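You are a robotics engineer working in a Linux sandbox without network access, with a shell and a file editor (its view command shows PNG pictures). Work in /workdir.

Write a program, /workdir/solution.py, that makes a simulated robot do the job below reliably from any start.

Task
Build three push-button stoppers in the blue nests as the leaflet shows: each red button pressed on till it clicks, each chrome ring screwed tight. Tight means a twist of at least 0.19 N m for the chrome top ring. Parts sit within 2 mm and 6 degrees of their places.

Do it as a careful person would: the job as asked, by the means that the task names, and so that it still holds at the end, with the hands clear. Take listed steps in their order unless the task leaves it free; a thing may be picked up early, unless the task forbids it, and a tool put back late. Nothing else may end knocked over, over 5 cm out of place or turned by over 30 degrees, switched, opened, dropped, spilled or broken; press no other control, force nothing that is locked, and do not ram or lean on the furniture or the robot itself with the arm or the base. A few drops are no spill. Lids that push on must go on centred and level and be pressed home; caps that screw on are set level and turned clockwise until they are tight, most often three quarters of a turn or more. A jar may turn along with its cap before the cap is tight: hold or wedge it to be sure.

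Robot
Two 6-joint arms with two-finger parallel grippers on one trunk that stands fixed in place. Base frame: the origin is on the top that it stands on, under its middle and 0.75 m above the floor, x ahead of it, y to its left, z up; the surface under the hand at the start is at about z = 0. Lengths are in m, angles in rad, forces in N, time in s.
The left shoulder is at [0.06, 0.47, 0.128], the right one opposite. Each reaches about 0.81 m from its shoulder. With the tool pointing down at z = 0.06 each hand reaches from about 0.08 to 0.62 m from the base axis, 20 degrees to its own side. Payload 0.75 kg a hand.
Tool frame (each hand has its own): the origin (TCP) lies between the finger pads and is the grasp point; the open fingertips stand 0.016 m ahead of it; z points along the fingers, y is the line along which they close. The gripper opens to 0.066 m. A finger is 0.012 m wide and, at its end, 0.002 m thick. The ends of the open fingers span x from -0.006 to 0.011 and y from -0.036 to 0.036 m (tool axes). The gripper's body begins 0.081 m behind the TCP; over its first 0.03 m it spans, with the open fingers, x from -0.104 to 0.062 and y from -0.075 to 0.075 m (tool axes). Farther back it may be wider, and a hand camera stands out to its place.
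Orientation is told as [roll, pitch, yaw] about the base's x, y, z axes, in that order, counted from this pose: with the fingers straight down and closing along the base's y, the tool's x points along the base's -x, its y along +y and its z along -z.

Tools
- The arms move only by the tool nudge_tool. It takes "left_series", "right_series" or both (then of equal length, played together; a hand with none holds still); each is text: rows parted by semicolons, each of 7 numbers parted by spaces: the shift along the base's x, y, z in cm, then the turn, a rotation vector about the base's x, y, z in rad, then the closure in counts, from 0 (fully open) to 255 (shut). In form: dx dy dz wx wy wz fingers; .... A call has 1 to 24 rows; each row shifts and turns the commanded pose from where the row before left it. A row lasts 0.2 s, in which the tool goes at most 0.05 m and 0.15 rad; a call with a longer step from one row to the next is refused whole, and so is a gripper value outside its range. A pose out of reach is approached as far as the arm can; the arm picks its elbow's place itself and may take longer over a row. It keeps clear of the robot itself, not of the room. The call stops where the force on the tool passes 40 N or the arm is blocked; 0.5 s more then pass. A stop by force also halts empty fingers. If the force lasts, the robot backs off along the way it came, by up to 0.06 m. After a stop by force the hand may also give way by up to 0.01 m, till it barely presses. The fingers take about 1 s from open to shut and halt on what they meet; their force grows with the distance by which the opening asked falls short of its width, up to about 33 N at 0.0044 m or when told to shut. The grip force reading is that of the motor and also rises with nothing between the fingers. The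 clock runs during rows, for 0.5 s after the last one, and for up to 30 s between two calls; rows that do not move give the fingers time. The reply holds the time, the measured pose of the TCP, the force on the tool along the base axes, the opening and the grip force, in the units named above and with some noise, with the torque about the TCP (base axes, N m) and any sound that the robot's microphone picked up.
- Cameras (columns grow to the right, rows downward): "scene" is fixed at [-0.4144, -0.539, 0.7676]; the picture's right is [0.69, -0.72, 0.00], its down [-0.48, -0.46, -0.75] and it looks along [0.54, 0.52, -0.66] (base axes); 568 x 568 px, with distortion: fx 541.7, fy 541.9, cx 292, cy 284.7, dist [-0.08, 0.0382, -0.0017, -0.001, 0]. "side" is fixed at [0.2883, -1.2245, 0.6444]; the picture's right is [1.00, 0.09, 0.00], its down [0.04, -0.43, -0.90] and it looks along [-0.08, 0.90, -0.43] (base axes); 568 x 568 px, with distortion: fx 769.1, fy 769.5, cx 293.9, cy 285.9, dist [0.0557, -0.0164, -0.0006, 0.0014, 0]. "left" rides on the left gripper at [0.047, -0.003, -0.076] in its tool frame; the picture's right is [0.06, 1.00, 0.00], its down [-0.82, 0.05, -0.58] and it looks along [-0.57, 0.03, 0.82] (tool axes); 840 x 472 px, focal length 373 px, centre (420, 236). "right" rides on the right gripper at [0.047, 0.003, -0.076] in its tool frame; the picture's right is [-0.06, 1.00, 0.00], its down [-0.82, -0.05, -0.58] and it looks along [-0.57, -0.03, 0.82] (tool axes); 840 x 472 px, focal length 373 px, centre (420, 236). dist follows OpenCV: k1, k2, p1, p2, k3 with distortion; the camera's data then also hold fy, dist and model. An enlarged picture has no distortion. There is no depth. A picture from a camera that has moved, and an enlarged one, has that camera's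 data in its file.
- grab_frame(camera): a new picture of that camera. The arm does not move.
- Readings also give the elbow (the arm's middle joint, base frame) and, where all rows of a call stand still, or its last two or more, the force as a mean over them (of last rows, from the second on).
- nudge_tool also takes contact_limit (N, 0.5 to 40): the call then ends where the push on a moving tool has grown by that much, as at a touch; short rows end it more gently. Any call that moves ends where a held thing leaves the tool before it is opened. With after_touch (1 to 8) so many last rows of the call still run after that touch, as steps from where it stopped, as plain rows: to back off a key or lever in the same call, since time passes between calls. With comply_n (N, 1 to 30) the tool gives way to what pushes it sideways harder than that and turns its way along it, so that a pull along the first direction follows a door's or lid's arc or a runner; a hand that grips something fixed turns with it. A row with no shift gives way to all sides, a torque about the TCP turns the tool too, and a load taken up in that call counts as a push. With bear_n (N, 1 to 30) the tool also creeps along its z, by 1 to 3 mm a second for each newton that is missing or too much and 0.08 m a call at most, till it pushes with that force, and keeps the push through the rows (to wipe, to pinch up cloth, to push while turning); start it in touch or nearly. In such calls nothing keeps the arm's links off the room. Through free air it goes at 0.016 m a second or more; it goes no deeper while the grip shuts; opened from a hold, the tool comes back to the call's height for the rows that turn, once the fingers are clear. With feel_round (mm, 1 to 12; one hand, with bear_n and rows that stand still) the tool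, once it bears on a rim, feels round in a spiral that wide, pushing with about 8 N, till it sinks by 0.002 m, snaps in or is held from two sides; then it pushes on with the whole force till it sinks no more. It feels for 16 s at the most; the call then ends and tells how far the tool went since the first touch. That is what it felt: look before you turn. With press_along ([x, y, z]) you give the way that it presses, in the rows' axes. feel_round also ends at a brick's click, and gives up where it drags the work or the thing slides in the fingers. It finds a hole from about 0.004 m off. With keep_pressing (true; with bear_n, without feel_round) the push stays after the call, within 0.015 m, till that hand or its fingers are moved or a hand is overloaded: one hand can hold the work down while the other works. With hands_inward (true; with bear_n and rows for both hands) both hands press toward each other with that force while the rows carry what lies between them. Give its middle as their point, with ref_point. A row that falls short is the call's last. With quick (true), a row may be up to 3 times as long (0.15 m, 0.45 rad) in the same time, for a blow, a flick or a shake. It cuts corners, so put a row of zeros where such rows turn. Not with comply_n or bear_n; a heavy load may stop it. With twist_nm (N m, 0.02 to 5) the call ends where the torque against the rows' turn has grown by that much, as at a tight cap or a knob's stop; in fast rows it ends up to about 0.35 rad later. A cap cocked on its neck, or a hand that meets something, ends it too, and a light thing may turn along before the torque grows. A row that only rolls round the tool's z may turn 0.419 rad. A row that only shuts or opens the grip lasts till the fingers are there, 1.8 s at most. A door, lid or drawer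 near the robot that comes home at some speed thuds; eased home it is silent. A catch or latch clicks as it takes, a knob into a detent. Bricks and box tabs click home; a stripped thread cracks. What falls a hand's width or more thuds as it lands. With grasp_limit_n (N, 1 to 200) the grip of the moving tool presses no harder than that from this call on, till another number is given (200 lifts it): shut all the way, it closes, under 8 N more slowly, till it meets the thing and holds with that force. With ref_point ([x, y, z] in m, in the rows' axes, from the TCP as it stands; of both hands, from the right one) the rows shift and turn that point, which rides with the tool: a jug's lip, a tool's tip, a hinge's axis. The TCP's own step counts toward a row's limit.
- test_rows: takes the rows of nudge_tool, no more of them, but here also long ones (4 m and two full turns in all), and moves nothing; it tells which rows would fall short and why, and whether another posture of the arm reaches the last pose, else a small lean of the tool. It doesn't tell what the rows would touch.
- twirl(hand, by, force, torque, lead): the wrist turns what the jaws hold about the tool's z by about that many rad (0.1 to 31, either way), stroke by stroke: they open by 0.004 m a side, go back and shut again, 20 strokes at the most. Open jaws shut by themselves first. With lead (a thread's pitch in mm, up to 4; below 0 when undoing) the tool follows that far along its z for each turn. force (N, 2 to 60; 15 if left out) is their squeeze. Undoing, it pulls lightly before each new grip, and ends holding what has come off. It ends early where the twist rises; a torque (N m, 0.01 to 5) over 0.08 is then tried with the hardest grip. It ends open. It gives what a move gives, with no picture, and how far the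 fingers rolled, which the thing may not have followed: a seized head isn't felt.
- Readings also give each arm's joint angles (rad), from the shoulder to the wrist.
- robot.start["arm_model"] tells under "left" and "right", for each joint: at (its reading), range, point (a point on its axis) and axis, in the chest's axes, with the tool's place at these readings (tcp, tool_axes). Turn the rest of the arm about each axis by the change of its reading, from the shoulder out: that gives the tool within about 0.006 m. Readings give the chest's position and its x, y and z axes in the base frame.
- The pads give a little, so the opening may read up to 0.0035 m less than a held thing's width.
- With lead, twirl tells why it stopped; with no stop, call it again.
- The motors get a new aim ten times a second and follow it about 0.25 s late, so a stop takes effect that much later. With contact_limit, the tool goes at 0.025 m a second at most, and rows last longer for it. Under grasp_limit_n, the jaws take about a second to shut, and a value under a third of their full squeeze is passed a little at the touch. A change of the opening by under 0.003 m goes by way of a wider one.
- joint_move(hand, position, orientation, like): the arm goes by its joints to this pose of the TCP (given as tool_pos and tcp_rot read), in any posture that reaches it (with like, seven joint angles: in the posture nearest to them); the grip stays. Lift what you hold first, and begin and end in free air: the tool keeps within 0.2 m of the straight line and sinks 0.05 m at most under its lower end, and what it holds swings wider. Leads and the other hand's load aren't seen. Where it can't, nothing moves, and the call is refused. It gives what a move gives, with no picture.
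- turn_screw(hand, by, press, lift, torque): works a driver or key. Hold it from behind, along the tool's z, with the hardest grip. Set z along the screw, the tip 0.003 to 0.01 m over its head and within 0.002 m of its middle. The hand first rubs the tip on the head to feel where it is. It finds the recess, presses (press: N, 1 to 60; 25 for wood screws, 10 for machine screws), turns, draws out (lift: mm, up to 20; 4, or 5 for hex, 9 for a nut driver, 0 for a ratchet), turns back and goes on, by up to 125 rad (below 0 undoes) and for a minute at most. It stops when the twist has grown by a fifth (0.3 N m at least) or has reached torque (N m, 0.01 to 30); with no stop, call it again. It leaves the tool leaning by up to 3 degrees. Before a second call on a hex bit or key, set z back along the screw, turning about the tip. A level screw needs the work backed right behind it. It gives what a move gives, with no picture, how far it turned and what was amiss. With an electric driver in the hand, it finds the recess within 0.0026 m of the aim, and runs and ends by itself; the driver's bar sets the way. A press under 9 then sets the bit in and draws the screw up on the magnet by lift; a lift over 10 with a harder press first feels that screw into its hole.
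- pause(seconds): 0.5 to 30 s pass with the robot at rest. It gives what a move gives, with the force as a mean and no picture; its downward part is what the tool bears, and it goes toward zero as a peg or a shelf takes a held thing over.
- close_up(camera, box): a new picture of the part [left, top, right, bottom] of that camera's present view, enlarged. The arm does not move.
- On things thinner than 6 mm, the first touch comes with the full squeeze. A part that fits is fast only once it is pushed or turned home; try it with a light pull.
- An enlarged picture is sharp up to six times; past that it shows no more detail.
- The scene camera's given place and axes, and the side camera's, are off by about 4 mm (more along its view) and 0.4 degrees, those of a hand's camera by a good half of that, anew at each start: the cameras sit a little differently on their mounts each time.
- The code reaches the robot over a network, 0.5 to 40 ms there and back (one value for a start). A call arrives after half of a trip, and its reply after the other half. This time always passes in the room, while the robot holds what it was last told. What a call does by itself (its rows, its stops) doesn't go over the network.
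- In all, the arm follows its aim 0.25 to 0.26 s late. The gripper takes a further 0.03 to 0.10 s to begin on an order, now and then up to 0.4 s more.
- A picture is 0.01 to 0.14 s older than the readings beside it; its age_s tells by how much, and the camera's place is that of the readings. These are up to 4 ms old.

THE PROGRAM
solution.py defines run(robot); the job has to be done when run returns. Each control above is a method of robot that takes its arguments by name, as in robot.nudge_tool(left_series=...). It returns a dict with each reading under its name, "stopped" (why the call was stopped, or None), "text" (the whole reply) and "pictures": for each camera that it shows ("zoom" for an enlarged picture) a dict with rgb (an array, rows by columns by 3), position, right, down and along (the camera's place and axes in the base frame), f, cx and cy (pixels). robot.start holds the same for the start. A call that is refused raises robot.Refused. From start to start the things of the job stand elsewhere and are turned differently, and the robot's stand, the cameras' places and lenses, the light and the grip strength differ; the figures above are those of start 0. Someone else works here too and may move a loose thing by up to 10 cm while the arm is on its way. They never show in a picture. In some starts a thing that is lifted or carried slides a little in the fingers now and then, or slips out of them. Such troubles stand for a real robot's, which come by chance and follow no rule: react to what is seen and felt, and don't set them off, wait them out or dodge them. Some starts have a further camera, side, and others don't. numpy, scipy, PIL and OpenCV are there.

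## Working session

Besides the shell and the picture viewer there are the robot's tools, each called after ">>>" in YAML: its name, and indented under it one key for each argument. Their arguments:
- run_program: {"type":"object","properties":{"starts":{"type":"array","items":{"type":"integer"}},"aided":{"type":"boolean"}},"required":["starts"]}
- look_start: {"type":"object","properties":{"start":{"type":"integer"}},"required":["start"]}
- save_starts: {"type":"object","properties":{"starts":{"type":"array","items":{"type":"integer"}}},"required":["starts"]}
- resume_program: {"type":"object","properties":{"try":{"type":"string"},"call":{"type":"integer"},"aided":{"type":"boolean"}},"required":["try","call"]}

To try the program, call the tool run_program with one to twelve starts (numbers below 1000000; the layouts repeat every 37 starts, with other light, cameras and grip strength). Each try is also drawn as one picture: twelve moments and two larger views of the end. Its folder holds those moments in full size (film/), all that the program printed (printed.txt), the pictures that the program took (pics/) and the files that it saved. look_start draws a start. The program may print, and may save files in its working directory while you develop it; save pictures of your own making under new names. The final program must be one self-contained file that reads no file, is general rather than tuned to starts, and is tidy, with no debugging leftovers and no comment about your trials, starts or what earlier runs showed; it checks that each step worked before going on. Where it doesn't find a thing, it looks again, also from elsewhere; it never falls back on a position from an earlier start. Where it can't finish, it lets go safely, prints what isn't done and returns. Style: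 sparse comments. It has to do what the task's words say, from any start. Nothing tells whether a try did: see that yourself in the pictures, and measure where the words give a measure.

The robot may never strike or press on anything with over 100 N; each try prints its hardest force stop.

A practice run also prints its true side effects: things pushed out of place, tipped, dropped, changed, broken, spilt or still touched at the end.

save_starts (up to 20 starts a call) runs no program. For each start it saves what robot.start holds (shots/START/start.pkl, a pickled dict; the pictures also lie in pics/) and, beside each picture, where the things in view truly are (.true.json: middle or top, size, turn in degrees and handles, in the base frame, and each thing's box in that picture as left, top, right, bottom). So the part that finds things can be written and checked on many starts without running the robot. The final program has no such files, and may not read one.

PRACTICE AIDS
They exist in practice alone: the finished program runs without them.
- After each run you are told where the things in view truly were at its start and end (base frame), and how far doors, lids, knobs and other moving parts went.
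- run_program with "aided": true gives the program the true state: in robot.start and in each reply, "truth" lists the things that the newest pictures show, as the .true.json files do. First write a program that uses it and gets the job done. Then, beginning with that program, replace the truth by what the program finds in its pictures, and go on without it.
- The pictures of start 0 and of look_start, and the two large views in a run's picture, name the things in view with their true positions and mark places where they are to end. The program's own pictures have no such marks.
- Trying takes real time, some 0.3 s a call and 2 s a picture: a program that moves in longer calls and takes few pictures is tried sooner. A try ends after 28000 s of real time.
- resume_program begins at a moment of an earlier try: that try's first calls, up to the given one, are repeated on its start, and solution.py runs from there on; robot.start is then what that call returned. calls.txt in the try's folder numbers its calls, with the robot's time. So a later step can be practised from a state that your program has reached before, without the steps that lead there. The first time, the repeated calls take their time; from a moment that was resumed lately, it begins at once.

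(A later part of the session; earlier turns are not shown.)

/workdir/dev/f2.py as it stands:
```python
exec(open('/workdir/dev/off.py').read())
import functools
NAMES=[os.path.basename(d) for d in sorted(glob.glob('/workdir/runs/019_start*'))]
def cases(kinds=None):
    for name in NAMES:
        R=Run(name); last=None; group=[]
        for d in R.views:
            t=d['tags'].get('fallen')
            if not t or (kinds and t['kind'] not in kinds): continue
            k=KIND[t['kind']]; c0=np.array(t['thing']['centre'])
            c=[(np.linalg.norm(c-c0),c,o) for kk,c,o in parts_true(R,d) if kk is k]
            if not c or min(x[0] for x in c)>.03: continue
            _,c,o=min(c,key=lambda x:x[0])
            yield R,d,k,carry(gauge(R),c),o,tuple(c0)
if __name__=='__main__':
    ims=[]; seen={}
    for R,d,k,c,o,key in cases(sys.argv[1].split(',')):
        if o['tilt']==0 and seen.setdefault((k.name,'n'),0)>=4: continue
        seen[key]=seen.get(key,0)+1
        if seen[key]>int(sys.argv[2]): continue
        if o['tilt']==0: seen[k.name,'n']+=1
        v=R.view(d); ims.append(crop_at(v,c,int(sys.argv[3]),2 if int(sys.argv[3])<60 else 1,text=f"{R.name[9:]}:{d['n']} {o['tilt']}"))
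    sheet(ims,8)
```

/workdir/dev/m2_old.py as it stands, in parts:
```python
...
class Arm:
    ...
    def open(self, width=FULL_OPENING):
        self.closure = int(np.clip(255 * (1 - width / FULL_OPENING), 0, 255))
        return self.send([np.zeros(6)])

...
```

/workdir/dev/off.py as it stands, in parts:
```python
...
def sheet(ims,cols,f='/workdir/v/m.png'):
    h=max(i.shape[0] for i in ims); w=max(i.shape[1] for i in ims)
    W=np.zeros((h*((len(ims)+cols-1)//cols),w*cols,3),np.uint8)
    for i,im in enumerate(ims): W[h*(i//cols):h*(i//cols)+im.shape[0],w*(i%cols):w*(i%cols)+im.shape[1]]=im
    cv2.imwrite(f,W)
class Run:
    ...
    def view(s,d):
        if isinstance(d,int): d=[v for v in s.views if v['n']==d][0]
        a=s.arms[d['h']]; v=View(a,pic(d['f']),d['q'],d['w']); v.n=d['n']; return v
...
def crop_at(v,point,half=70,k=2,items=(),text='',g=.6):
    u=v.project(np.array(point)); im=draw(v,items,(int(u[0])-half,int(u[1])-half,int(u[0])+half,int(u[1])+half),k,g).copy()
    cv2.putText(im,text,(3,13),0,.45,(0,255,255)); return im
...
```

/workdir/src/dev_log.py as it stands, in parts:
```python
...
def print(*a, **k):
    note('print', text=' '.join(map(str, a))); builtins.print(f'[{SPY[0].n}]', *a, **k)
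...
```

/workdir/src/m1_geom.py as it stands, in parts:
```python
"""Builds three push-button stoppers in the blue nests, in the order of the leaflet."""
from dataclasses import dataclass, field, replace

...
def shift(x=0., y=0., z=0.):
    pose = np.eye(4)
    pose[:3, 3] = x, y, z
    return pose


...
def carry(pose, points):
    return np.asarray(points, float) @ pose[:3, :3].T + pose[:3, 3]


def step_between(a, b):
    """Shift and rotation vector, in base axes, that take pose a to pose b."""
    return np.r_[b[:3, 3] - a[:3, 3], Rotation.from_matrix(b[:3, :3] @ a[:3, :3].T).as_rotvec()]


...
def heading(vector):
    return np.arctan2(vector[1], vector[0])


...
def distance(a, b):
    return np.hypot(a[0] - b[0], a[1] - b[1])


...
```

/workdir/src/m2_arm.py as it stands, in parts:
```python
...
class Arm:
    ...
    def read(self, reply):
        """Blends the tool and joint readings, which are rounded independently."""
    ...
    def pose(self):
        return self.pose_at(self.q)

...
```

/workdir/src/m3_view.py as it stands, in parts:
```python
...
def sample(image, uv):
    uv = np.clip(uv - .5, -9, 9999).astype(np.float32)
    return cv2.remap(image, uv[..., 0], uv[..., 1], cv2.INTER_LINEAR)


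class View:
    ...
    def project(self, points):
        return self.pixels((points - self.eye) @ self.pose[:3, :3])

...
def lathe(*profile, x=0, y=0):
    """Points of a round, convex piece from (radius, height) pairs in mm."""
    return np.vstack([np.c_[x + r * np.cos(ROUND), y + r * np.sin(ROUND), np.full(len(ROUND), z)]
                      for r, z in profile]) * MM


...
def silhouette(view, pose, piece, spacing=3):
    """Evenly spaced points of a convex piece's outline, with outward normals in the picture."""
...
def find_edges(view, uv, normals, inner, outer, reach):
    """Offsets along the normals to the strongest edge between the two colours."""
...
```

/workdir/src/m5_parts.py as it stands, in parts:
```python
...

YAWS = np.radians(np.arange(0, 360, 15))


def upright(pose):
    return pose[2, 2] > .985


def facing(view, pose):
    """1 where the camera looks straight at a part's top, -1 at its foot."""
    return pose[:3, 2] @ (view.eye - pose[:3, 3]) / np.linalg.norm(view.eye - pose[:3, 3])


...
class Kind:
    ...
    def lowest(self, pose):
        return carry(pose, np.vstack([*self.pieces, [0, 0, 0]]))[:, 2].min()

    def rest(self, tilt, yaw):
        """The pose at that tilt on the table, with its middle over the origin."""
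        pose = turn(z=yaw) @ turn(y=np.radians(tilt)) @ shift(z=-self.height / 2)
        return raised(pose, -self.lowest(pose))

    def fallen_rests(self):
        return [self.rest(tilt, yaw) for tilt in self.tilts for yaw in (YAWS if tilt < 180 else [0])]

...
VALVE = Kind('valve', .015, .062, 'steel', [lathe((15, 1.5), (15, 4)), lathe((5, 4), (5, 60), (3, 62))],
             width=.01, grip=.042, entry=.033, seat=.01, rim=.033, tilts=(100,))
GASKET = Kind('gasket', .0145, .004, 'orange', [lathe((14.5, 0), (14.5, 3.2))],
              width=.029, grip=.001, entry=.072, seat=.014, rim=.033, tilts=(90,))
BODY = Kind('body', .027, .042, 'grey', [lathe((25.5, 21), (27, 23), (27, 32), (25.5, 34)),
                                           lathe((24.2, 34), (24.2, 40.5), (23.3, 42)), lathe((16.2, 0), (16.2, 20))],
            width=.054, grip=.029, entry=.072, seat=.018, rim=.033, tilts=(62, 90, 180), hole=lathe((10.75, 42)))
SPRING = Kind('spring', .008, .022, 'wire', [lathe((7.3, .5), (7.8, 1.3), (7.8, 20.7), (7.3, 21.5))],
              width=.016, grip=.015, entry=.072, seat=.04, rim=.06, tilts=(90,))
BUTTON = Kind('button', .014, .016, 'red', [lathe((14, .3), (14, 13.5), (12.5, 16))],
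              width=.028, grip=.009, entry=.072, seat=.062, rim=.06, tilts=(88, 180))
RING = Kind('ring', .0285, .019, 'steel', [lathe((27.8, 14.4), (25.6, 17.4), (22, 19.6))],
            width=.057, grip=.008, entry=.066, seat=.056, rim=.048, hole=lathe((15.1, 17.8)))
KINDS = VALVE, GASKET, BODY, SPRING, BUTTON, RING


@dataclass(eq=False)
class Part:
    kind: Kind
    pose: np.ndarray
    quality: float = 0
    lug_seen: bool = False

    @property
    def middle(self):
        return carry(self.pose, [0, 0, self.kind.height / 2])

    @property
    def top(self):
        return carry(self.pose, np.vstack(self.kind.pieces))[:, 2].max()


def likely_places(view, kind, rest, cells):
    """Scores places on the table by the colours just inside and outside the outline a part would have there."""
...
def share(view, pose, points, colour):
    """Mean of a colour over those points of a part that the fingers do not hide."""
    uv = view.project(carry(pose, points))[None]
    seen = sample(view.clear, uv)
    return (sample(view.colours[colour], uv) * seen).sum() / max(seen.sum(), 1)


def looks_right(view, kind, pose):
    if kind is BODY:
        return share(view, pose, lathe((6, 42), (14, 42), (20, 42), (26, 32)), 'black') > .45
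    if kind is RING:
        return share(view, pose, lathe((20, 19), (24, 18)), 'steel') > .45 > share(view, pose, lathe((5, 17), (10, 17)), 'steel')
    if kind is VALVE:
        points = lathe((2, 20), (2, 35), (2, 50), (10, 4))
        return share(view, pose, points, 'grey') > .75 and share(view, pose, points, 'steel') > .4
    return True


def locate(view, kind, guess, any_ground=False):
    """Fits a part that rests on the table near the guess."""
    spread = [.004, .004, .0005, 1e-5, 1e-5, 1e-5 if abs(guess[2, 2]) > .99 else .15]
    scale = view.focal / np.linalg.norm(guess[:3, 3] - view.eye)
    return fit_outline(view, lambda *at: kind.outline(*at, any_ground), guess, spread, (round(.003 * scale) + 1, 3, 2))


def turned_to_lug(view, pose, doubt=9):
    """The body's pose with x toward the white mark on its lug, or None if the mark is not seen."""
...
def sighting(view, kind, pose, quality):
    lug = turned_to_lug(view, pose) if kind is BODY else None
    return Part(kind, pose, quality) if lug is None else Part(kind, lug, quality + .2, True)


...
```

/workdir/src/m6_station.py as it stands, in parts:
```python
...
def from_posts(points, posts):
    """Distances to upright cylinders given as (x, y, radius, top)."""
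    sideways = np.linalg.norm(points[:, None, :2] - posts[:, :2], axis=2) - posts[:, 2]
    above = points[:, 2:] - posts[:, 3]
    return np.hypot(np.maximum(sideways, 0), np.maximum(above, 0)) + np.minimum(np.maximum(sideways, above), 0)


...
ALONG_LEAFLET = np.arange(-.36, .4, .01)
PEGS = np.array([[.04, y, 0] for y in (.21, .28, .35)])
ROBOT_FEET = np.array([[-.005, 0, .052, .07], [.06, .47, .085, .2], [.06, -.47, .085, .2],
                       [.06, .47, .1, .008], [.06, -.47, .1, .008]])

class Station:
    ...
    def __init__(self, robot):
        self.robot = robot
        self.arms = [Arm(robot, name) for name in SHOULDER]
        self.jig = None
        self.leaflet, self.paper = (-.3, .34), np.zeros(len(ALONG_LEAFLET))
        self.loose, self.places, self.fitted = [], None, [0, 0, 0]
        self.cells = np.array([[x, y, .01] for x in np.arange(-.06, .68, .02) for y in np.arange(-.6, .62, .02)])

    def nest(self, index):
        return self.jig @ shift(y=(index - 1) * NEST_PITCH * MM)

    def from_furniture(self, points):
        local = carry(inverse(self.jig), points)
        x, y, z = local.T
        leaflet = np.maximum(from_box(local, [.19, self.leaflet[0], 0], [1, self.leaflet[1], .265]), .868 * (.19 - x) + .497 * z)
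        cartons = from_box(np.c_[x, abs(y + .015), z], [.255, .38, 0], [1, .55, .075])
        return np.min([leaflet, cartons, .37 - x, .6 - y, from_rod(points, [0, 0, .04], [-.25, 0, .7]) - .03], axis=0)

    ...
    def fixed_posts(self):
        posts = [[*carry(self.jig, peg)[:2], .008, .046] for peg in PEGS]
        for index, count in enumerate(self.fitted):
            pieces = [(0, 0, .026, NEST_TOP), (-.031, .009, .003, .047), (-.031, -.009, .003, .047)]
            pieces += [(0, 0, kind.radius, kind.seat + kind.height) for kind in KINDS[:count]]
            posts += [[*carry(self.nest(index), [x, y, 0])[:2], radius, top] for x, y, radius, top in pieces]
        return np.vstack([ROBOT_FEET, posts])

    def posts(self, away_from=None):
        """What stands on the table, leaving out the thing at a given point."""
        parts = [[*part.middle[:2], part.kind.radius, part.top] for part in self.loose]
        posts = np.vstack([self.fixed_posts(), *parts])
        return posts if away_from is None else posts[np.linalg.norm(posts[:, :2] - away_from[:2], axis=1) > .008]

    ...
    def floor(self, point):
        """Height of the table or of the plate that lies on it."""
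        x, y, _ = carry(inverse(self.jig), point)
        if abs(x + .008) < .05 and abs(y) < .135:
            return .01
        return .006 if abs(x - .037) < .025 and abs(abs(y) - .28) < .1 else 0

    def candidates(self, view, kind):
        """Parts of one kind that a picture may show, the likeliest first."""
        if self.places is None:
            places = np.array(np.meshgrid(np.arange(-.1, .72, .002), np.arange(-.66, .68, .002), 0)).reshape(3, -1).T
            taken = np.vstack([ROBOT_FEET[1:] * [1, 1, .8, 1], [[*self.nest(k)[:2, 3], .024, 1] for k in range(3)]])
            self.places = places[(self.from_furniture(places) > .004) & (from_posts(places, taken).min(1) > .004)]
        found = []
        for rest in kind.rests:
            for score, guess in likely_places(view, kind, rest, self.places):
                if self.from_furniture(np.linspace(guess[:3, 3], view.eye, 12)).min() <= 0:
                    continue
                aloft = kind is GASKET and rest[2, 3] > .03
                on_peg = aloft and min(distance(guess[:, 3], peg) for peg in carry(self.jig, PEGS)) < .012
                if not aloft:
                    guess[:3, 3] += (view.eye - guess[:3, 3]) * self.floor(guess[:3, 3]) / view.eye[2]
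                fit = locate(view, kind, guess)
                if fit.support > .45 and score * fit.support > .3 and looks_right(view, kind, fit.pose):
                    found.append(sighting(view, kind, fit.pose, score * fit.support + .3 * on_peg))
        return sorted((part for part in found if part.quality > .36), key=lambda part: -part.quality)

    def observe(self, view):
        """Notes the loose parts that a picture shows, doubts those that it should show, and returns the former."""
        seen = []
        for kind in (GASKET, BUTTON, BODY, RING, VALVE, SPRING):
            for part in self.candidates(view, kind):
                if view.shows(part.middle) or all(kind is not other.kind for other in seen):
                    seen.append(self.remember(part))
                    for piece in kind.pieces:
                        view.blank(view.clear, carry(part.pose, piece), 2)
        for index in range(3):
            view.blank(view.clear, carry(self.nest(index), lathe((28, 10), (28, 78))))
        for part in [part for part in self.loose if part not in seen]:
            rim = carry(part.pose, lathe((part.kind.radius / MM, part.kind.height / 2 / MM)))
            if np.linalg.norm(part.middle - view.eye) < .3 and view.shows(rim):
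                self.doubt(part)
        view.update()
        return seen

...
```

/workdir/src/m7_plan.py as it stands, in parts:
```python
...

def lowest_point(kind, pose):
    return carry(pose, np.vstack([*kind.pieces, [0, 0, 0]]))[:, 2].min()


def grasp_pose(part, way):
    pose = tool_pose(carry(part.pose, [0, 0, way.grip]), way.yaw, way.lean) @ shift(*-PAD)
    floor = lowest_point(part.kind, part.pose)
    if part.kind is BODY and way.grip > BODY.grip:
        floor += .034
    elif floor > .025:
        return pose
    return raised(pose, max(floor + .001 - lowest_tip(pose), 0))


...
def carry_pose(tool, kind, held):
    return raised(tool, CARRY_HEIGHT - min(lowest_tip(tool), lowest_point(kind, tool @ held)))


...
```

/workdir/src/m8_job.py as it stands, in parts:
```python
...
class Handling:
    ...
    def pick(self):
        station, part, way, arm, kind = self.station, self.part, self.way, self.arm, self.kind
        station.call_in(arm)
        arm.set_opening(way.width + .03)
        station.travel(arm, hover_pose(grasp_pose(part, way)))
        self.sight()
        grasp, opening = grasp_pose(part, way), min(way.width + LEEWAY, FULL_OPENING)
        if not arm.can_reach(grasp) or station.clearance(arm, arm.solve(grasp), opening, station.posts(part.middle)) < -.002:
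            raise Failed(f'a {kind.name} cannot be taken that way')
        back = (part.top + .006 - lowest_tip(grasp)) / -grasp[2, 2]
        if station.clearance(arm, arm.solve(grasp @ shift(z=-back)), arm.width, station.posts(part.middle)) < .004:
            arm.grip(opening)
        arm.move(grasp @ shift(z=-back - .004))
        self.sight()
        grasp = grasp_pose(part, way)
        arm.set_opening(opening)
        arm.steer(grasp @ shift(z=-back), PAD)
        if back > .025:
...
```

```bash
cd /workdir; python3 - <<'E'
p='src/m1_geom.py'; s=open(p).read(); s=s.replace("dataclass, field, replace","dataclass, replace"); open(p,'w').write(s)
p='src/m7_plan.py'; s=open(p).read()
s=s.replace("YAWS = np.radians(np.arange(0, 360, 15))\n","")
s=s.replace('''def lowest_point(kind, pose):
    return carry(pose, np.vstack([*kind.pieces, [0, 0, 0]]))[:, 2].min()


''','')
s=s.replace("lowest_point(part.kind, part.pose)","part.kind.lowest(part.pose)").replace("lowest_point(kind, tool @ held)","kind.lowest(tool @ held)")
open(p,'w').write(s)
p='src/m5_parts.py'; s=open(p).read()
s=s.replace('''    @property
    def top(self):
        return carry(self.pose, np.vstack(self.kind.pieces))[:, 2].max()
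''','''    @property
    def post(self):
        """The upright cylinder round it: x, y, radius, top."""
        points = carry(self.pose, np.vstack(self.kind.pieces))
        return [*self.middle[:2], np.linalg.norm((points - self.middle)[:, :2], axis=1).max(), points[:, 2].max()]

    def lies_like(self, other):
        cosine = self.pose[:3, 2] @ other.pose[:3, 2]
        return self.kind is other.kind and (abs(cosine) if self.kind in REVERSIBLE else cosine) > .97
''')
s=s.replace("KINDS = VALVE, GASKET, BODY, SPRING, BUTTON, RING\n","KINDS = VALVE, GASKET, BODY, SPRING, BUTTON, RING\nREVERSIBLE = GASKET, SPRING\n")
s=s.replace('''        return share(view, pose, points, 'grey') > .75 and share(view, pose, points, 'steel') > .4
    return True
''','''        return share(view, pose, points, 'grey') > .75 and share(view, pose, points, 'steel') > .4
    if kind is BUTTON and abs(facing(view, pose)) > .3:
        foot = facing(view, pose) < 0
        return (socket_edges(view, pose, 0 if foot else 16) > .5) == foot
    return True
''')
s=s.replace('''def looks_right(view, kind, pose):''','''def socket_edges(view, pose, height):
    """How much of the rim of a button's socket shows in the face at that height."""
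    points, normals = silhouette(view, pose, lathe((6, height)))
    anything = np.ones_like(view.clear)
    offsets, good = find_edges(view, view.project(carry(pose, points)), normals, anything, anything, 3)
    return np.mean(good & (abs(offsets) < 1.5))


def looks_right(view, kind, pose):''')
s=s.replace("    spread = [.004, .004, .0005, 1e-5, 1e-5, 1e-5 if abs(guess[2, 2]) > .99 else .15]\n",
"    spread = [.004, .004, .0005] + ([1e-5] * 3 if abs(guess[2, 2]) > .99 else [.02, .02, .15])\n")
s=s.replace("    lug = turned_to_lug(view, pose) if kind is BODY else None\n","    lug = turned_to_lug(view, pose) if kind is BODY and upright(pose) else None\n")
open(p,'w').write(s)
p='src/m6_station.py'; s=open(p).read()
a=s.index("    def candidates("); b=s.index("    def observe(")
s=s[:a]+'''    def candidates(self, view, kind):
        """Parts of one kind that a picture may show, the likeliest first; the wanted kind may also have fallen over."""
        if self.places is None:
            places = np.array(np.meshgrid(np.arange(-.1, .72, .002), np.arange(-.66, .68, .002), 0)).reshape(3, -1).T
            taken = np.vstack([ROBOT_FEET[1:] * [1, 1, .8, 1], [[*self.nest(k)[:2, 3], .024, 1] for k in range(3)]])
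            self.places = places[(self.from_furniture(places) > .004) & (from_posts(places, taken).min(1) > .004)]
        places = coloured_places(view, kind, self.places)
        rests = [shift()] + [ON_PEG] * (kind is GASKET) + kind.fallen_rests() * (kind is self.wanted)
        guesses = sorted((guess for rest in rests for guess in likely_places(view, kind, rest, places)), key=lambda guess: -guess[0])
        found = []
        for k, (score, guess) in enumerate(guesses):
            rivals = sum(distance(guess[:, 3], other[:, 3]) < kind.radius + kind.height for _, other in guesses[:k])
            if rivals > 8 and not upright(guess) or self.from_furniture(np.linspace(guess[:3, 3], view.eye, 12)).min() <= 0:
                continue
            aloft = kind is GASKET and guess[2, 3] > .03
            on_peg = aloft and min(distance(guess[:, 3], peg) for peg in carry(self.jig, PEGS)) < .012
            if not aloft:
                guess[:3, 3] += (view.eye - guess[:3, 3]) * self.floor(guess[:3, 3]) / view.eye[2]
            fit = locate(view, kind, guess)
            if fit.support > .45 and score * fit.support > .3 and looks_right(view, kind, fit.pose):
                found.append(sighting(view, kind, fit.pose, score * fit.support + .3 * on_peg))
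        return sorted((part for part in found if part.quality > .36), key=lambda part: -part.quality)

'''+s[b:]
s=s.replace("self.loose, self.places, self.fitted = [], None, [0, 0, 0]","self.loose, self.places, self.wanted, self.fitted = [], None, None, [0, 0, 0]")
s=s.replace("        parts = [[*part.middle[:2], part.kind.radius, part.top] for part in self.loose]\n        posts = np.vstack([self.fixed_posts(), *parts])\n","        posts = np.vstack([self.fixed_posts(), *(part.post for part in self.loose)])\n")
s=s.replace("PEGS = np.array([[.04, y, 0] for y in (.21, .28, .35)])\n","PEGS = np.array([[.04, y, 0] for y in (.21, .28, .35)])\nON_PEG = shift(z=.034)\n")
s=s.replace("        places = coloured_places(view, kind, self.places)\n","        places = self.places\n")
open(p,'w').write(s)
E
sed -i 's/part\.top + /part.post[3] + /' src/m8_job.py
cat > dev/f3.py <<'E'
# toppled detection on the drop runs
exec(open('/workdir/dev/f2.py').read().split("if __name__")[0])
import time
from multiprocessing import Pool
def true_axis(o):
    return o['tilt'],o['yaw']
def work(name):
    global NAMES; NAMES=[name]; out=[]
    for R,d,k,c,o,key in cases(sys.argv[1].split(',')):
        v=R.view(d); R.S.wanted=k; t=time.time(); C=R.S.candidates(v,k); t=time.time()-t
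        C=[p for p in C if distance(p.middle,c)<.03]
        s=f"{k.name} {R.name[9:]}:{d['n']} true tilt {o['tilt']} yaw {o['yaw']:.0f} r={np.linalg.norm(v.eye-c):.2f} t={t:.1f} |"
        shown=[]
        for p in C:
            if any(p.lies_like(q) for q in shown): continue
            shown.append(p)
            if len(shown)<4: s+=f" [{np.degrees(np.arccos(p.pose[2,2].clip(-1,1))):.0f},{np.degrees(heading(p.pose[:,2])):.0f} q{p.quality:.2f} {((p.middle-c)*1000).round()}]"
        out.append((k.name,o['tilt'],s))
    return out
if __name__=='__main__':
    for r in sorted(sum(Pool(8).map(work,NAMES),[]),key=lambda r:r[:2]):
        if r[1] or len(sys.argv)>2: print(r[2])
E
nproc; python3 dev/f3.py valve,spring
```

```text
2
spring 12:157 true tilt 90 yaw -114 r=0.18 t=17.7 |
spring 12:159 true tilt 90 yaw -114 r=0.19 t=14.6 |
spring 12:162 true tilt 90 yaw -114 r=0.19 t=11.7 |
spring 12:164 true tilt 90 yaw -114 r=0.30 t=14.8 | [90,156 q0.43 [ 0.  0. -0.]]
spring 14:142 true tilt 90 yaw 101 r=0.18 t=14.4 |
spring 14:144 true tilt 90 yaw 101 r=0.18 t=15.0 | [90,19 q0.37 [-0.  1. -0.]]
spring 14:147 true tilt 90 yaw 101 r=0.18 t=11.5 |
spring 14:149 true tilt 90 yaw 101 r=0.30 t=15.6 |
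spring 19:259 true tilt 90 yaw 166 r=0.19 t=14.7 |
spring 19:261 true tilt 90 yaw 166 r=0.18 t=13.0 |
spring 19:264 true tilt 90 yaw 166 r=0.20 t=13.6 |
spring 19:266 true tilt 90 yaw 166 r=0.30 t=11.8 | [90,74 q0.36 [ 1. -0. -0.]]
spring 19:287 true tilt 90 yaw 26 r=0.19 t=11.3 |
spring 19:289 true tilt 90 yaw 26 r=0.19 t=11.5 |
spring 19:292 true tilt 90 yaw 26 r=0.20 t=12.1 |
spring 19:294 true tilt 90 yaw 26 r=0.30 t=10.7 |
spring 3:293 true tilt 90 yaw -62 r=0.19 t=12.7 |
spring 3:295 true tilt 90 yaw -62 r=0.19 t=10.1 | [90,31 q0.62 [ 1. -0. -0.]]
spring 3:297 true tilt 90 yaw -62 r=0.30 t=13.5 | [90,26 q0.45 [ 2. -1. -0.]] [90,2 q0.38 [ 2. -1. -0.]]
spring 3:299 true tilt 90 yaw -62 r=0.20 t=6.8 |
spring 5:235 true tilt 90 yaw -35 r=0.30 t=9.8 |
spring 5:237 true tilt 90 yaw -35 r=0.20 t=12.7 |
spring 9:346 true tilt 90 yaw 105 r=0.18 t=7.6 |
spring 9:348 true tilt 90 yaw 105 r=0.18 t=9.6 |
spring 9:351 true tilt 90 yaw 105 r=0.18 t=7.7 |
spring 9:353 true tilt 90 yaw 105 r=0.29 t=5.4 |
spring 9:405 true tilt 90 yaw 45 r=0.18 t=2.4 |
spring 9:407 true tilt 90 yaw 45 r=0.18 t=3.0 |
spring 9:410 true tilt 90 yaw 45 r=0.19 t=1.2 | [90,-46 q0.36 [-1. -0. -0.]]
spring 9:412 true tilt 90 yaw 45 r=0.29 t=1.1 | [90,136 q0.36 [-3. -2. -0.]]
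spring 0:167 true tilt 180 yaw 147 r=0.18 t=8.2 | [0,-165 q0.74 [-1. -1. -0.]]
spring 0:169 true tilt 180 yaw 147 r=0.18 t=13.5 | [0,-80 q0.86 [-1. -1. -0.]]
spring 0:172 true tilt 180 yaw 147 r=0.18 t=9.8 | [0,165 q0.96 [-1. -1.  0.]] [90,119 q0.46 [-0. -4. -3.]]
spring 0:174 true tilt 180 yaw 147 r=0.30 t=8.2 | [0,111 q1.00 [-2. -2.  0.]] [90,-151 q0.85 [ 0. -0. -3.]]
spring 0:384 true tilt 180 yaw -47 r=0.18 t=8.8 | [0,-112 q0.82 [ 0.  1. -0.]]
spring 0:386 true tilt 180 yaw -47 r=0.18 t=8.2 | [0,-104 q0.90 [-0.  1. -0.]]
spring 0:389 true tilt 180 yaw -47 r=0.18 t=8.3 | [0,-151 q0.98 [-0.  0. -0.]] [90,-7 q0.45 [ 3. -0. -3.]]
spring 0:391 true tilt 180 yaw -47 r=0.29 t=5.8 | [0,-74 q0.88 [-0.  0. -0.]] [90,75 q0.82 [ 1.  3. -3.]] [90,93 q0.39 [ 2.  2. -3.]]
valve 3:349 true tilt 94 yaw -42 r=0.18 t=12.8 |
valve 3:351 true tilt 94 yaw -42 r=0.18 t=10.1 | [98,58 q0.60 [ 0. -1. -2.]]
valve 3:354 true tilt 94 yaw -42 r=0.18 t=17.5 | [100,58 q0.52 [-0. -3. -3.]]
valve 3:356 true tilt 94 yaw -42 r=0.30 t=12.2 |
valve 9:190 true tilt 94 yaw 40 r=0.17 t=9.8 |
valve 9:192 true tilt 94 yaw 40 r=0.17 t=11.6 |
valve 9:195 true tilt 94 yaw 40 r=0.18 t=12.3 |
valve 9:197 true tilt 94 yaw 40 r=0.29 t=13.2 |
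valve 0:146 true tilt 100 yaw 63 r=0.29 t=8.9 |
valve 0:226 true tilt 100 yaw -28 r=0.18 t=10.4 | [103,-85 q0.82 [-0. -0. -1.]]
valve 0:228 true tilt 100 yaw -28 r=0.18 t=9.3 | [97,-87 q0.73 [-1. -1.  2.]]
valve 0:231 true tilt 100 yaw -28 r=0.18 t=17.0 | [102,-87 q0.57 [-1. -0. -1.]]
valve 0:233 true tilt 100 yaw -28 r=0.30 t=10.2 | [100,-86 q0.79 [-1. -1.  0.]]
valve 14:342 true tilt 100 yaw 125 r=0.18 t=15.7 | [101,23 q0.53 [-1. -1. -0.]]
valve 14:344 true tilt 100 yaw 125 r=0.18 t=10.9 | [99,23 q0.59 [0. 0. 1.]]
valve 14:347 true tilt 100 yaw 125 r=0.18 t=8.8 | [99,23 q0.52 [-1. -0.  1.]]
valve 14:371 true tilt 100 yaw -150 r=0.18 t=7.8 | [99,138 q0.72 [ 1. -0.  1.]]
valve 14:373 true tilt 100 yaw -150 r=0.18 t=6.6 | [103,137 q0.87 [ 0.  1. -1.]]
valve 14:376 true tilt 100 yaw -150 r=0.19 t=9.5 |
valve 14:378 true tilt 100 yaw -150 r=0.30 t=8.4 | [100,138 q0.77 [1. 0. 0.]]
valve 16:147 true tilt 100 yaw 157 r=0.19 t=14.1 | [101,52 q0.69 [-0. -2. -0.]]
valve 16:149 true tilt 100 yaw 157 r=0.29 t=10.4 | [101,50 q0.67 [ 1. -2. -0.]]
valve 16:423 true tilt 100 yaw -14 r=0.18 t=7.7 | [103,-104 q0.92 [ 0.  0. -1.]]
valve 16:425 true tilt 100 yaw -14 r=0.19 t=9.6 | [97,-104 q0.91 [-0. -1.  2.]]
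valve 16:428 true tilt 100 yaw -14 r=0.19 t=15.4 |
valve 16:430 true tilt 100 yaw -14 r=0.29 t=13.6 | [100,-104 q0.79 [ 1. -1.  0.]]
valve 19:171 true tilt 100 yaw 134 r=0.18 t=14.7 | [101,-121 q0.76 [ 2.  0. -0.]]
valve 19:173 true tilt 100 yaw 134 r=0.18 t=12.2 | [99,-122 q0.74 [2. 1. 1.]]
valve 19:176 true tilt 100 yaw 134 r=0.18 t=16.5 | [100,-122 q0.57 [ 1. -1.  0.]]
valve 19:178 true tilt 100 yaw 134 r=0.30 t=16.8 | [100,-123 q0.67 [ 1. -2.  0.]]
valve 19:362 true tilt 100 yaw 134 r=0.18 t=7.4 | [103,-121 q0.91 [ 2.  0. -1.]]
valve 19:364 true tilt 100 yaw 134 r=0.17 t=7.7 | [99,-122 q0.74 [2. 1. 1.]]
valve 19:367 true tilt 100 yaw 134 r=0.18 t=6.4 | [100,-122 q0.56 [ 1. -1.  0.]]
valve 19:369 true tilt 100 yaw 134 r=0.30 t=4.4 | [101,-119 q0.61 [ 3. -1. -0.]]
valve 5:339 true tilt 100 yaw 144 r=0.18 t=12.4 | [101,-119 q0.77 [-0.  1. -0.]]
valve 5:341 true tilt 100 yaw 144 r=0.18 t=10.0 | [97,-120 q0.97 [-1.  1.  2.]]
valve 5:344 true tilt 100 yaw 144 r=0.18 t=10.8 | [100,-120 q0.77 [0. 1. 0.]]
valve 5:346 true tilt 100 yaw 144 r=0.30 t=9.2 | [100,-120 q0.64 [-0.  1.  0.]]
```

```bash
cd /workdir; cat > dev/f4.py <<'E'
exec(open('/workdir/dev/f2.py').read().split("if __name__")[0])
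ims=[]
for R,d,k,c,o,key in cases(['spring']):
    if o['tilt']!=90: continue
    v=R.view(d); pose=shift(c[0],c[1])@k.rest(90,np.radians(o['yaw']+90))
    u=v.project(c).astype(int)
    fit=locate(v,k,pose); fit2=locate(v,k,pose,True)
    cells=np.array(np.meshgrid(np.arange(-.01,.01,.002)+c[0],np.arange(-.01,.01,.002)+c[1],0)).reshape(3,-1).T
    sc=likely_places(v,k,k.rest(90,np.radians(o['yaw']+90)),cells); sc0=likely_places(v,k,shift(),cells)
    print(R.name,d['n'],'score %.2f up %.2f sup %.2f'%(sc[0][0] if sc else 0,sc0[0][0] if sc0 else 0,fit.support),(step_between(pose,fit.pose)*[1e3,1e3,1e3,57,57,57]).round(1))
    if len(ims)<40:
        ims.append(crop_at(v,c,40,2,[(k.outline,fit.pose,(0,0,255))],text=f"{R.name[9:]}:{d['n']}"))
        m=cv2.copyMakeBorder(v.colours['wire'],99,99,99,99,0)[u[1]+59:u[1]+139,u[0]+59:u[0]+139]
        ims.append(cv2.resize(np.dstack([m*255]*3).astype(np.uint8),(160,160)))
sheet(ims,10)
E
python3 dev/f4.py
```

```text
019_start12 157 score 0.56 up 0.00 sup 0.42 [-0.2 -0.8 -0.  -0.  -0.  -0.3]
019_start12 159 score 0.77 up 0.71 sup 0.31 [-0.5  0.  -0.1  0.2  0.5  0.4]
019_start12 162 score 0.80 up 0.65 sup 0.51 [ 0.1 -0.6 -0.1  0.   0.1  3.6]
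019_start12 164 score 0.66 up 0.00 sup 0.59 [ 0.3  0.5  0.   0.   0.  -1.2]
019_start14 142 score 0.77 up 0.65 sup 0.36 [ 0.3  1.  -0.2  0.2 -0.8  0.8]
019_start14 144 score 0.63 up 0.44 sup 0.55 [-0.3  1.  -0.1 -0.1  0.3  5.2]
019_start14 147 score 0.66 up 0.43 sup 0.41 [-0.1  0.8 -0.1  0.1 -0.6  1.7]
019_start14 149 score 0.71 up 0.57 sup 0.43 [-0.4 -0.3 -0.1 -0.  -0.  -0.6]
019_start19 259 score 0.55 up 0.60 sup 0.32 [-2.2  1.1 -0.   0.3 -0.1  2.2]
019_start19 261 score 0.55 up 0.00 sup 0.28 [-1.5  0.8 -0.1  0.9 -0.3 -2.3]
019_start19 264 score 0.51 up 0.00 sup 0.45 [ 0.2 -0.4  0.1  0.  -0.  -2.6]
019_start19 266 score 0.75 up 0.61 sup 0.42 [ 0.8 -0.  -0.1 -0.  -0.  -1.5]
019_start19 287 score 0.50 up 0.00 sup 0.49 [ 1.8  0.4 -0.   0.   0.   0.6]
019_start19 289 score 0.86 up 0.75 sup 0.32 [ 1.   0.9 -0.   0.   0.   4.9]
019_start19 292 score 0.59 up 0.69 sup 0.36 [ 1.8 -1.3 -0.1 -0.2 -0.   1.9]
019_start19 294 score 0.50 up 0.50 sup 0.48 [1.7 0.2 0.  0.1 0.  1.5]
019_start3 293 score 0.69 up 0.48 sup 0.51 [ 0.8 -0.8  0.   0.  -0.   1.1]
019_start3 295 score 1.00 up 0.66 sup 0.68 [ 1.  -0.3 -0.  -0.1  0.2  1.3]
019_start3 297 score 0.68 up 0.45 sup 0.62 [ 1.3 -0.5  0.  -0.   0.1 -2.3]
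019_start3 299 score 0.66 up 0.69 sup 0.47 [ 2.1 -0.3  0.   0.1 -0.1  0.9]
019_start5 235 score 0.50 up 0.66 sup 0.56 [ 1.6 -0.6  0.   0.1 -0.   4.3]
019_start5 237 score 0.00 up 0.00 sup 0.08 [ 0.1  1.6  0.  -0.   0.  -1.8]
019_start9 346 score 0.50 up 0.00 sup 0.37 [-0.2 -1.1 -0.  -0.   0.   2.1]
019_start9 348 score 0.59 up 0.66 sup 0.29 [ 0.3  0.7 -0.1  0.1 -0.5  1.1]
019_start9 351 score 0.52 up 0.52 sup 0.38 [-1.  -0.6 -0.1  0.  -0.1 -0.6]
019_start9 353 score 0.49 up 0.48 sup 0.40 [-0.7  1.6 -0.   0.  -0.  -1.4]
019_start9 405 score 0.56 up 0.56 sup 0.27 [ 0.3  1.2 -0.1 -0.4 -0.4  0.4]
019_start9 407 score 0.64 up 0.61 sup 0.38 [-0.   1.4 -0.1  0.2  0.3  6.2]
019_start9 410 score 0.71 up 0.57 sup 0.49 [-1.8 -0.5 -0.2 -0.2 -0.2 -4.6]
019_start9 412 score 0.71 up 0.50 sup 0.42 [-3.2 -2.1 -0.1 -0.2 -0.2 -7.8]
```

View /workdir/v/m.png

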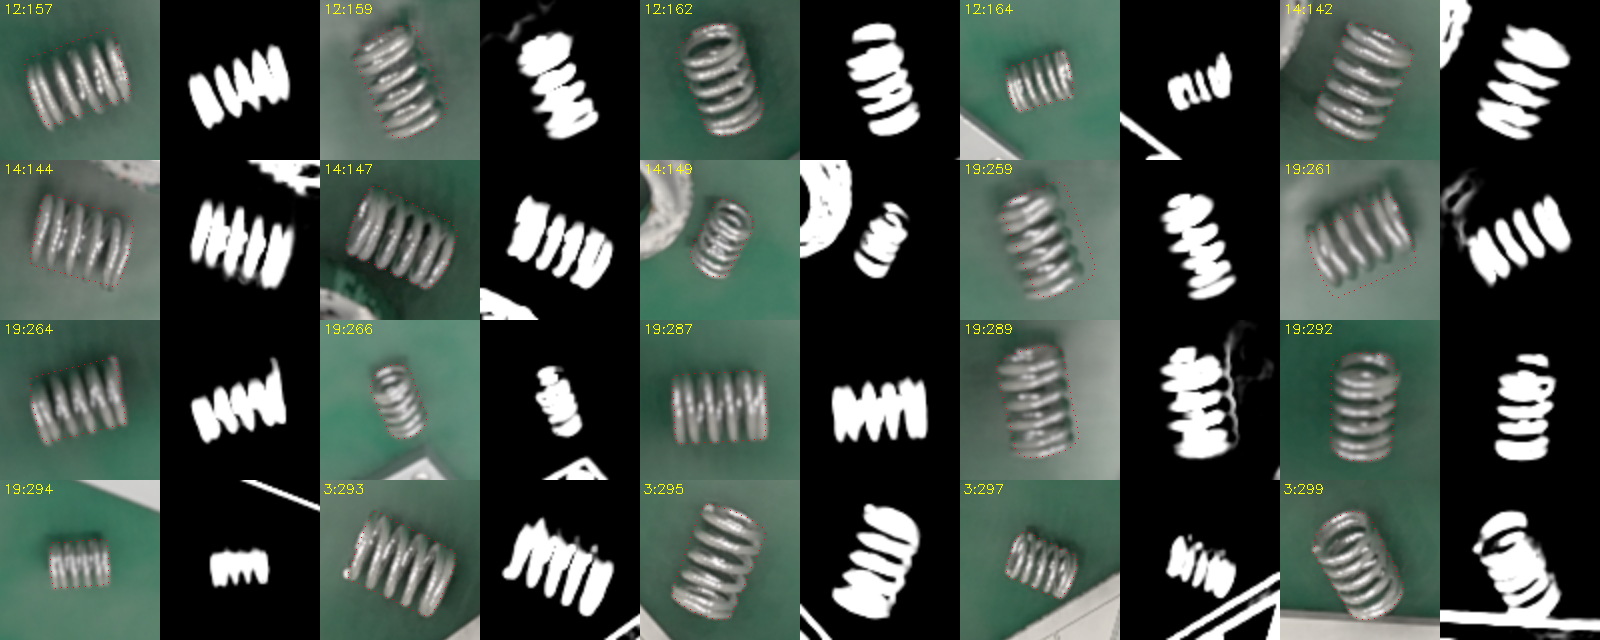

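```bash
cd /workdir; cat > dev/f5.py <<'E'
exec(open('/workdir/dev/f2.py').read().split("if __name__")[0])
def ripple(view,pose,pitch):
    up=view.eye-pose[:3,3]; up-=pose[:3,2]*(up@pose[:3,2]); up/=np.linalg.norm(up)
    along=np.linspace(.002,.02,37)
    light=sample(view.image,view.project(carry(pose,along[:,None]*[0,0,1])+up*.007)[None])[0,:,0]
    light=np.log(light+8); light-=np.polyval(np.polyfit(along,light,1),along)
    return abs(light@np.exp(2j*np.pi*along/pitch))/len(along), light.std()
for R,d,k,c,o,key in cases(['spring']):
    if o['tilt']!=90: continue
    v=R.view(d); pose=shift(c[0],c[1])@k.rest(90,np.radians(o['yaw']+90))
    fit=locate(v,k,pose)
    print(R.name,d['n'],'facing %.2f'%facing(v,fit.pose),' '.join('%.2f'%ripple(v,fit.pose,p*1e-3)[0] for p in (3.6,3.8,4,4.2,4.4,4.6,4.8,5)),'std %.2f'%ripple(v,fit.pose,.004)[1])
E
python3 dev/f5.py
```

```text
019_start12 157 facing -0.02 0.13 0.26 0.37 0.42 0.43 0.40 0.35 0.28 std 0.71
019_start12 159 facing 0.31 0.09 0.16 0.22 0.25 0.26 0.23 0.19 0.15 std 0.45
019_start12 162 facing -0.42 0.07 0.17 0.25 0.30 0.31 0.30 0.27 0.24 std 0.57
019_start12 164 facing -0.13 0.17 0.25 0.31 0.33 0.32 0.29 0.26 0.22 std 0.60
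019_start14 142 facing 0.28 0.04 0.18 0.29 0.35 0.36 0.33 0.28 0.22 std 0.56
019_start14 144 facing -0.00 0.04 0.13 0.22 0.29 0.31 0.30 0.27 0.23 std 0.52
019_start14 147 facing 0.29 0.02 0.14 0.26 0.34 0.37 0.37 0.33 0.28 std 0.61
019_start14 149 facing 0.57 0.05 0.09 0.12 0.13 0.14 0.13 0.11 0.09 std 0.31
019_start19 259 facing 0.31 0.08 0.22 0.34 0.40 0.41 0.39 0.34 0.28 std 0.64
019_start19 261 facing 0.16 0.03 0.11 0.20 0.26 0.28 0.28 0.25 0.22 std 0.46
019_start19 264 facing 0.00 0.09 0.20 0.30 0.35 0.35 0.32 0.27 0.21 std 0.53
019_start19 266 facing 0.63 0.03 0.06 0.09 0.12 0.12 0.12 0.11 0.09 std 0.25
019_start19 287 facing 0.05 0.02 0.02 0.06 0.10 0.12 0.14 0.14 0.13 std 0.35
019_start19 289 facing -0.21 0.07 0.10 0.14 0.18 0.21 0.22 0.21 0.20 std 0.44
019_start19 292 facing 0.53 0.02 0.09 0.17 0.23 0.28 0.30 0.30 0.29 std 0.58
019_start19 294 facing 0.04 0.03 0.05 0.06 0.07 0.07 0.07 0.06 0.06 std 0.17
019_start3 293 facing -0.02 0.08 0.20 0.31 0.39 0.42 0.41 0.37 0.31 std 0.71
019_start3 295 facing -0.17 0.22 0.26 0.29 0.32 0.34 0.34 0.32 0.29 std 0.65
019_start3 297 facing -0.23 0.04 0.08 0.14 0.20 0.24 0.26 0.26 0.24 std 0.41
019_start3 299 facing -0.56 0.07 0.18 0.29 0.38 0.42 0.43 0.40 0.36 std 0.67
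019_start5 235 facing -0.59 0.03 0.11 0.21 0.29 0.34 0.35 0.33 0.29 std 0.53
019_start5 237 facing -0.50 0.00 0.00 0.00 0.00 0.00 0.00 0.00 0.00 std 0.01
019_start9 346 facing 0.04 0.11 0.09 0.07 0.09 0.12 0.15 0.16 0.16 std 0.47
019_start9 348 facing 0.31 0.07 0.11 0.28 0.41 0.46 0.46 0.41 0.33 std 0.74
019_start9 351 facing -0.47 0.09 0.01 0.11 0.20 0.25 0.27 0.26 0.23 std 0.50
019_start9 353 facing 0.02 0.09 0.19 0.25 0.27 0.26 0.23 0.19 0.14 std 0.44
019_start9 405 facing 0.20 0.15 0.22 0.25 0.26 0.24 0.21 0.17 0.13 std 0.47
019_start9 407 facing -0.11 0.10 0.14 0.21 0.27 0.30 0.30 0.27 0.23 std 0.49
019_start9 410 facing 0.48 0.08 0.11 0.21 0.29 0.32 0.31 0.28 0.22 std 0.51
019_start9 412 facing 0.30 0.10 0.10 0.10 0.11 0.12 0.11 0.10 0.08 std 0.25
```

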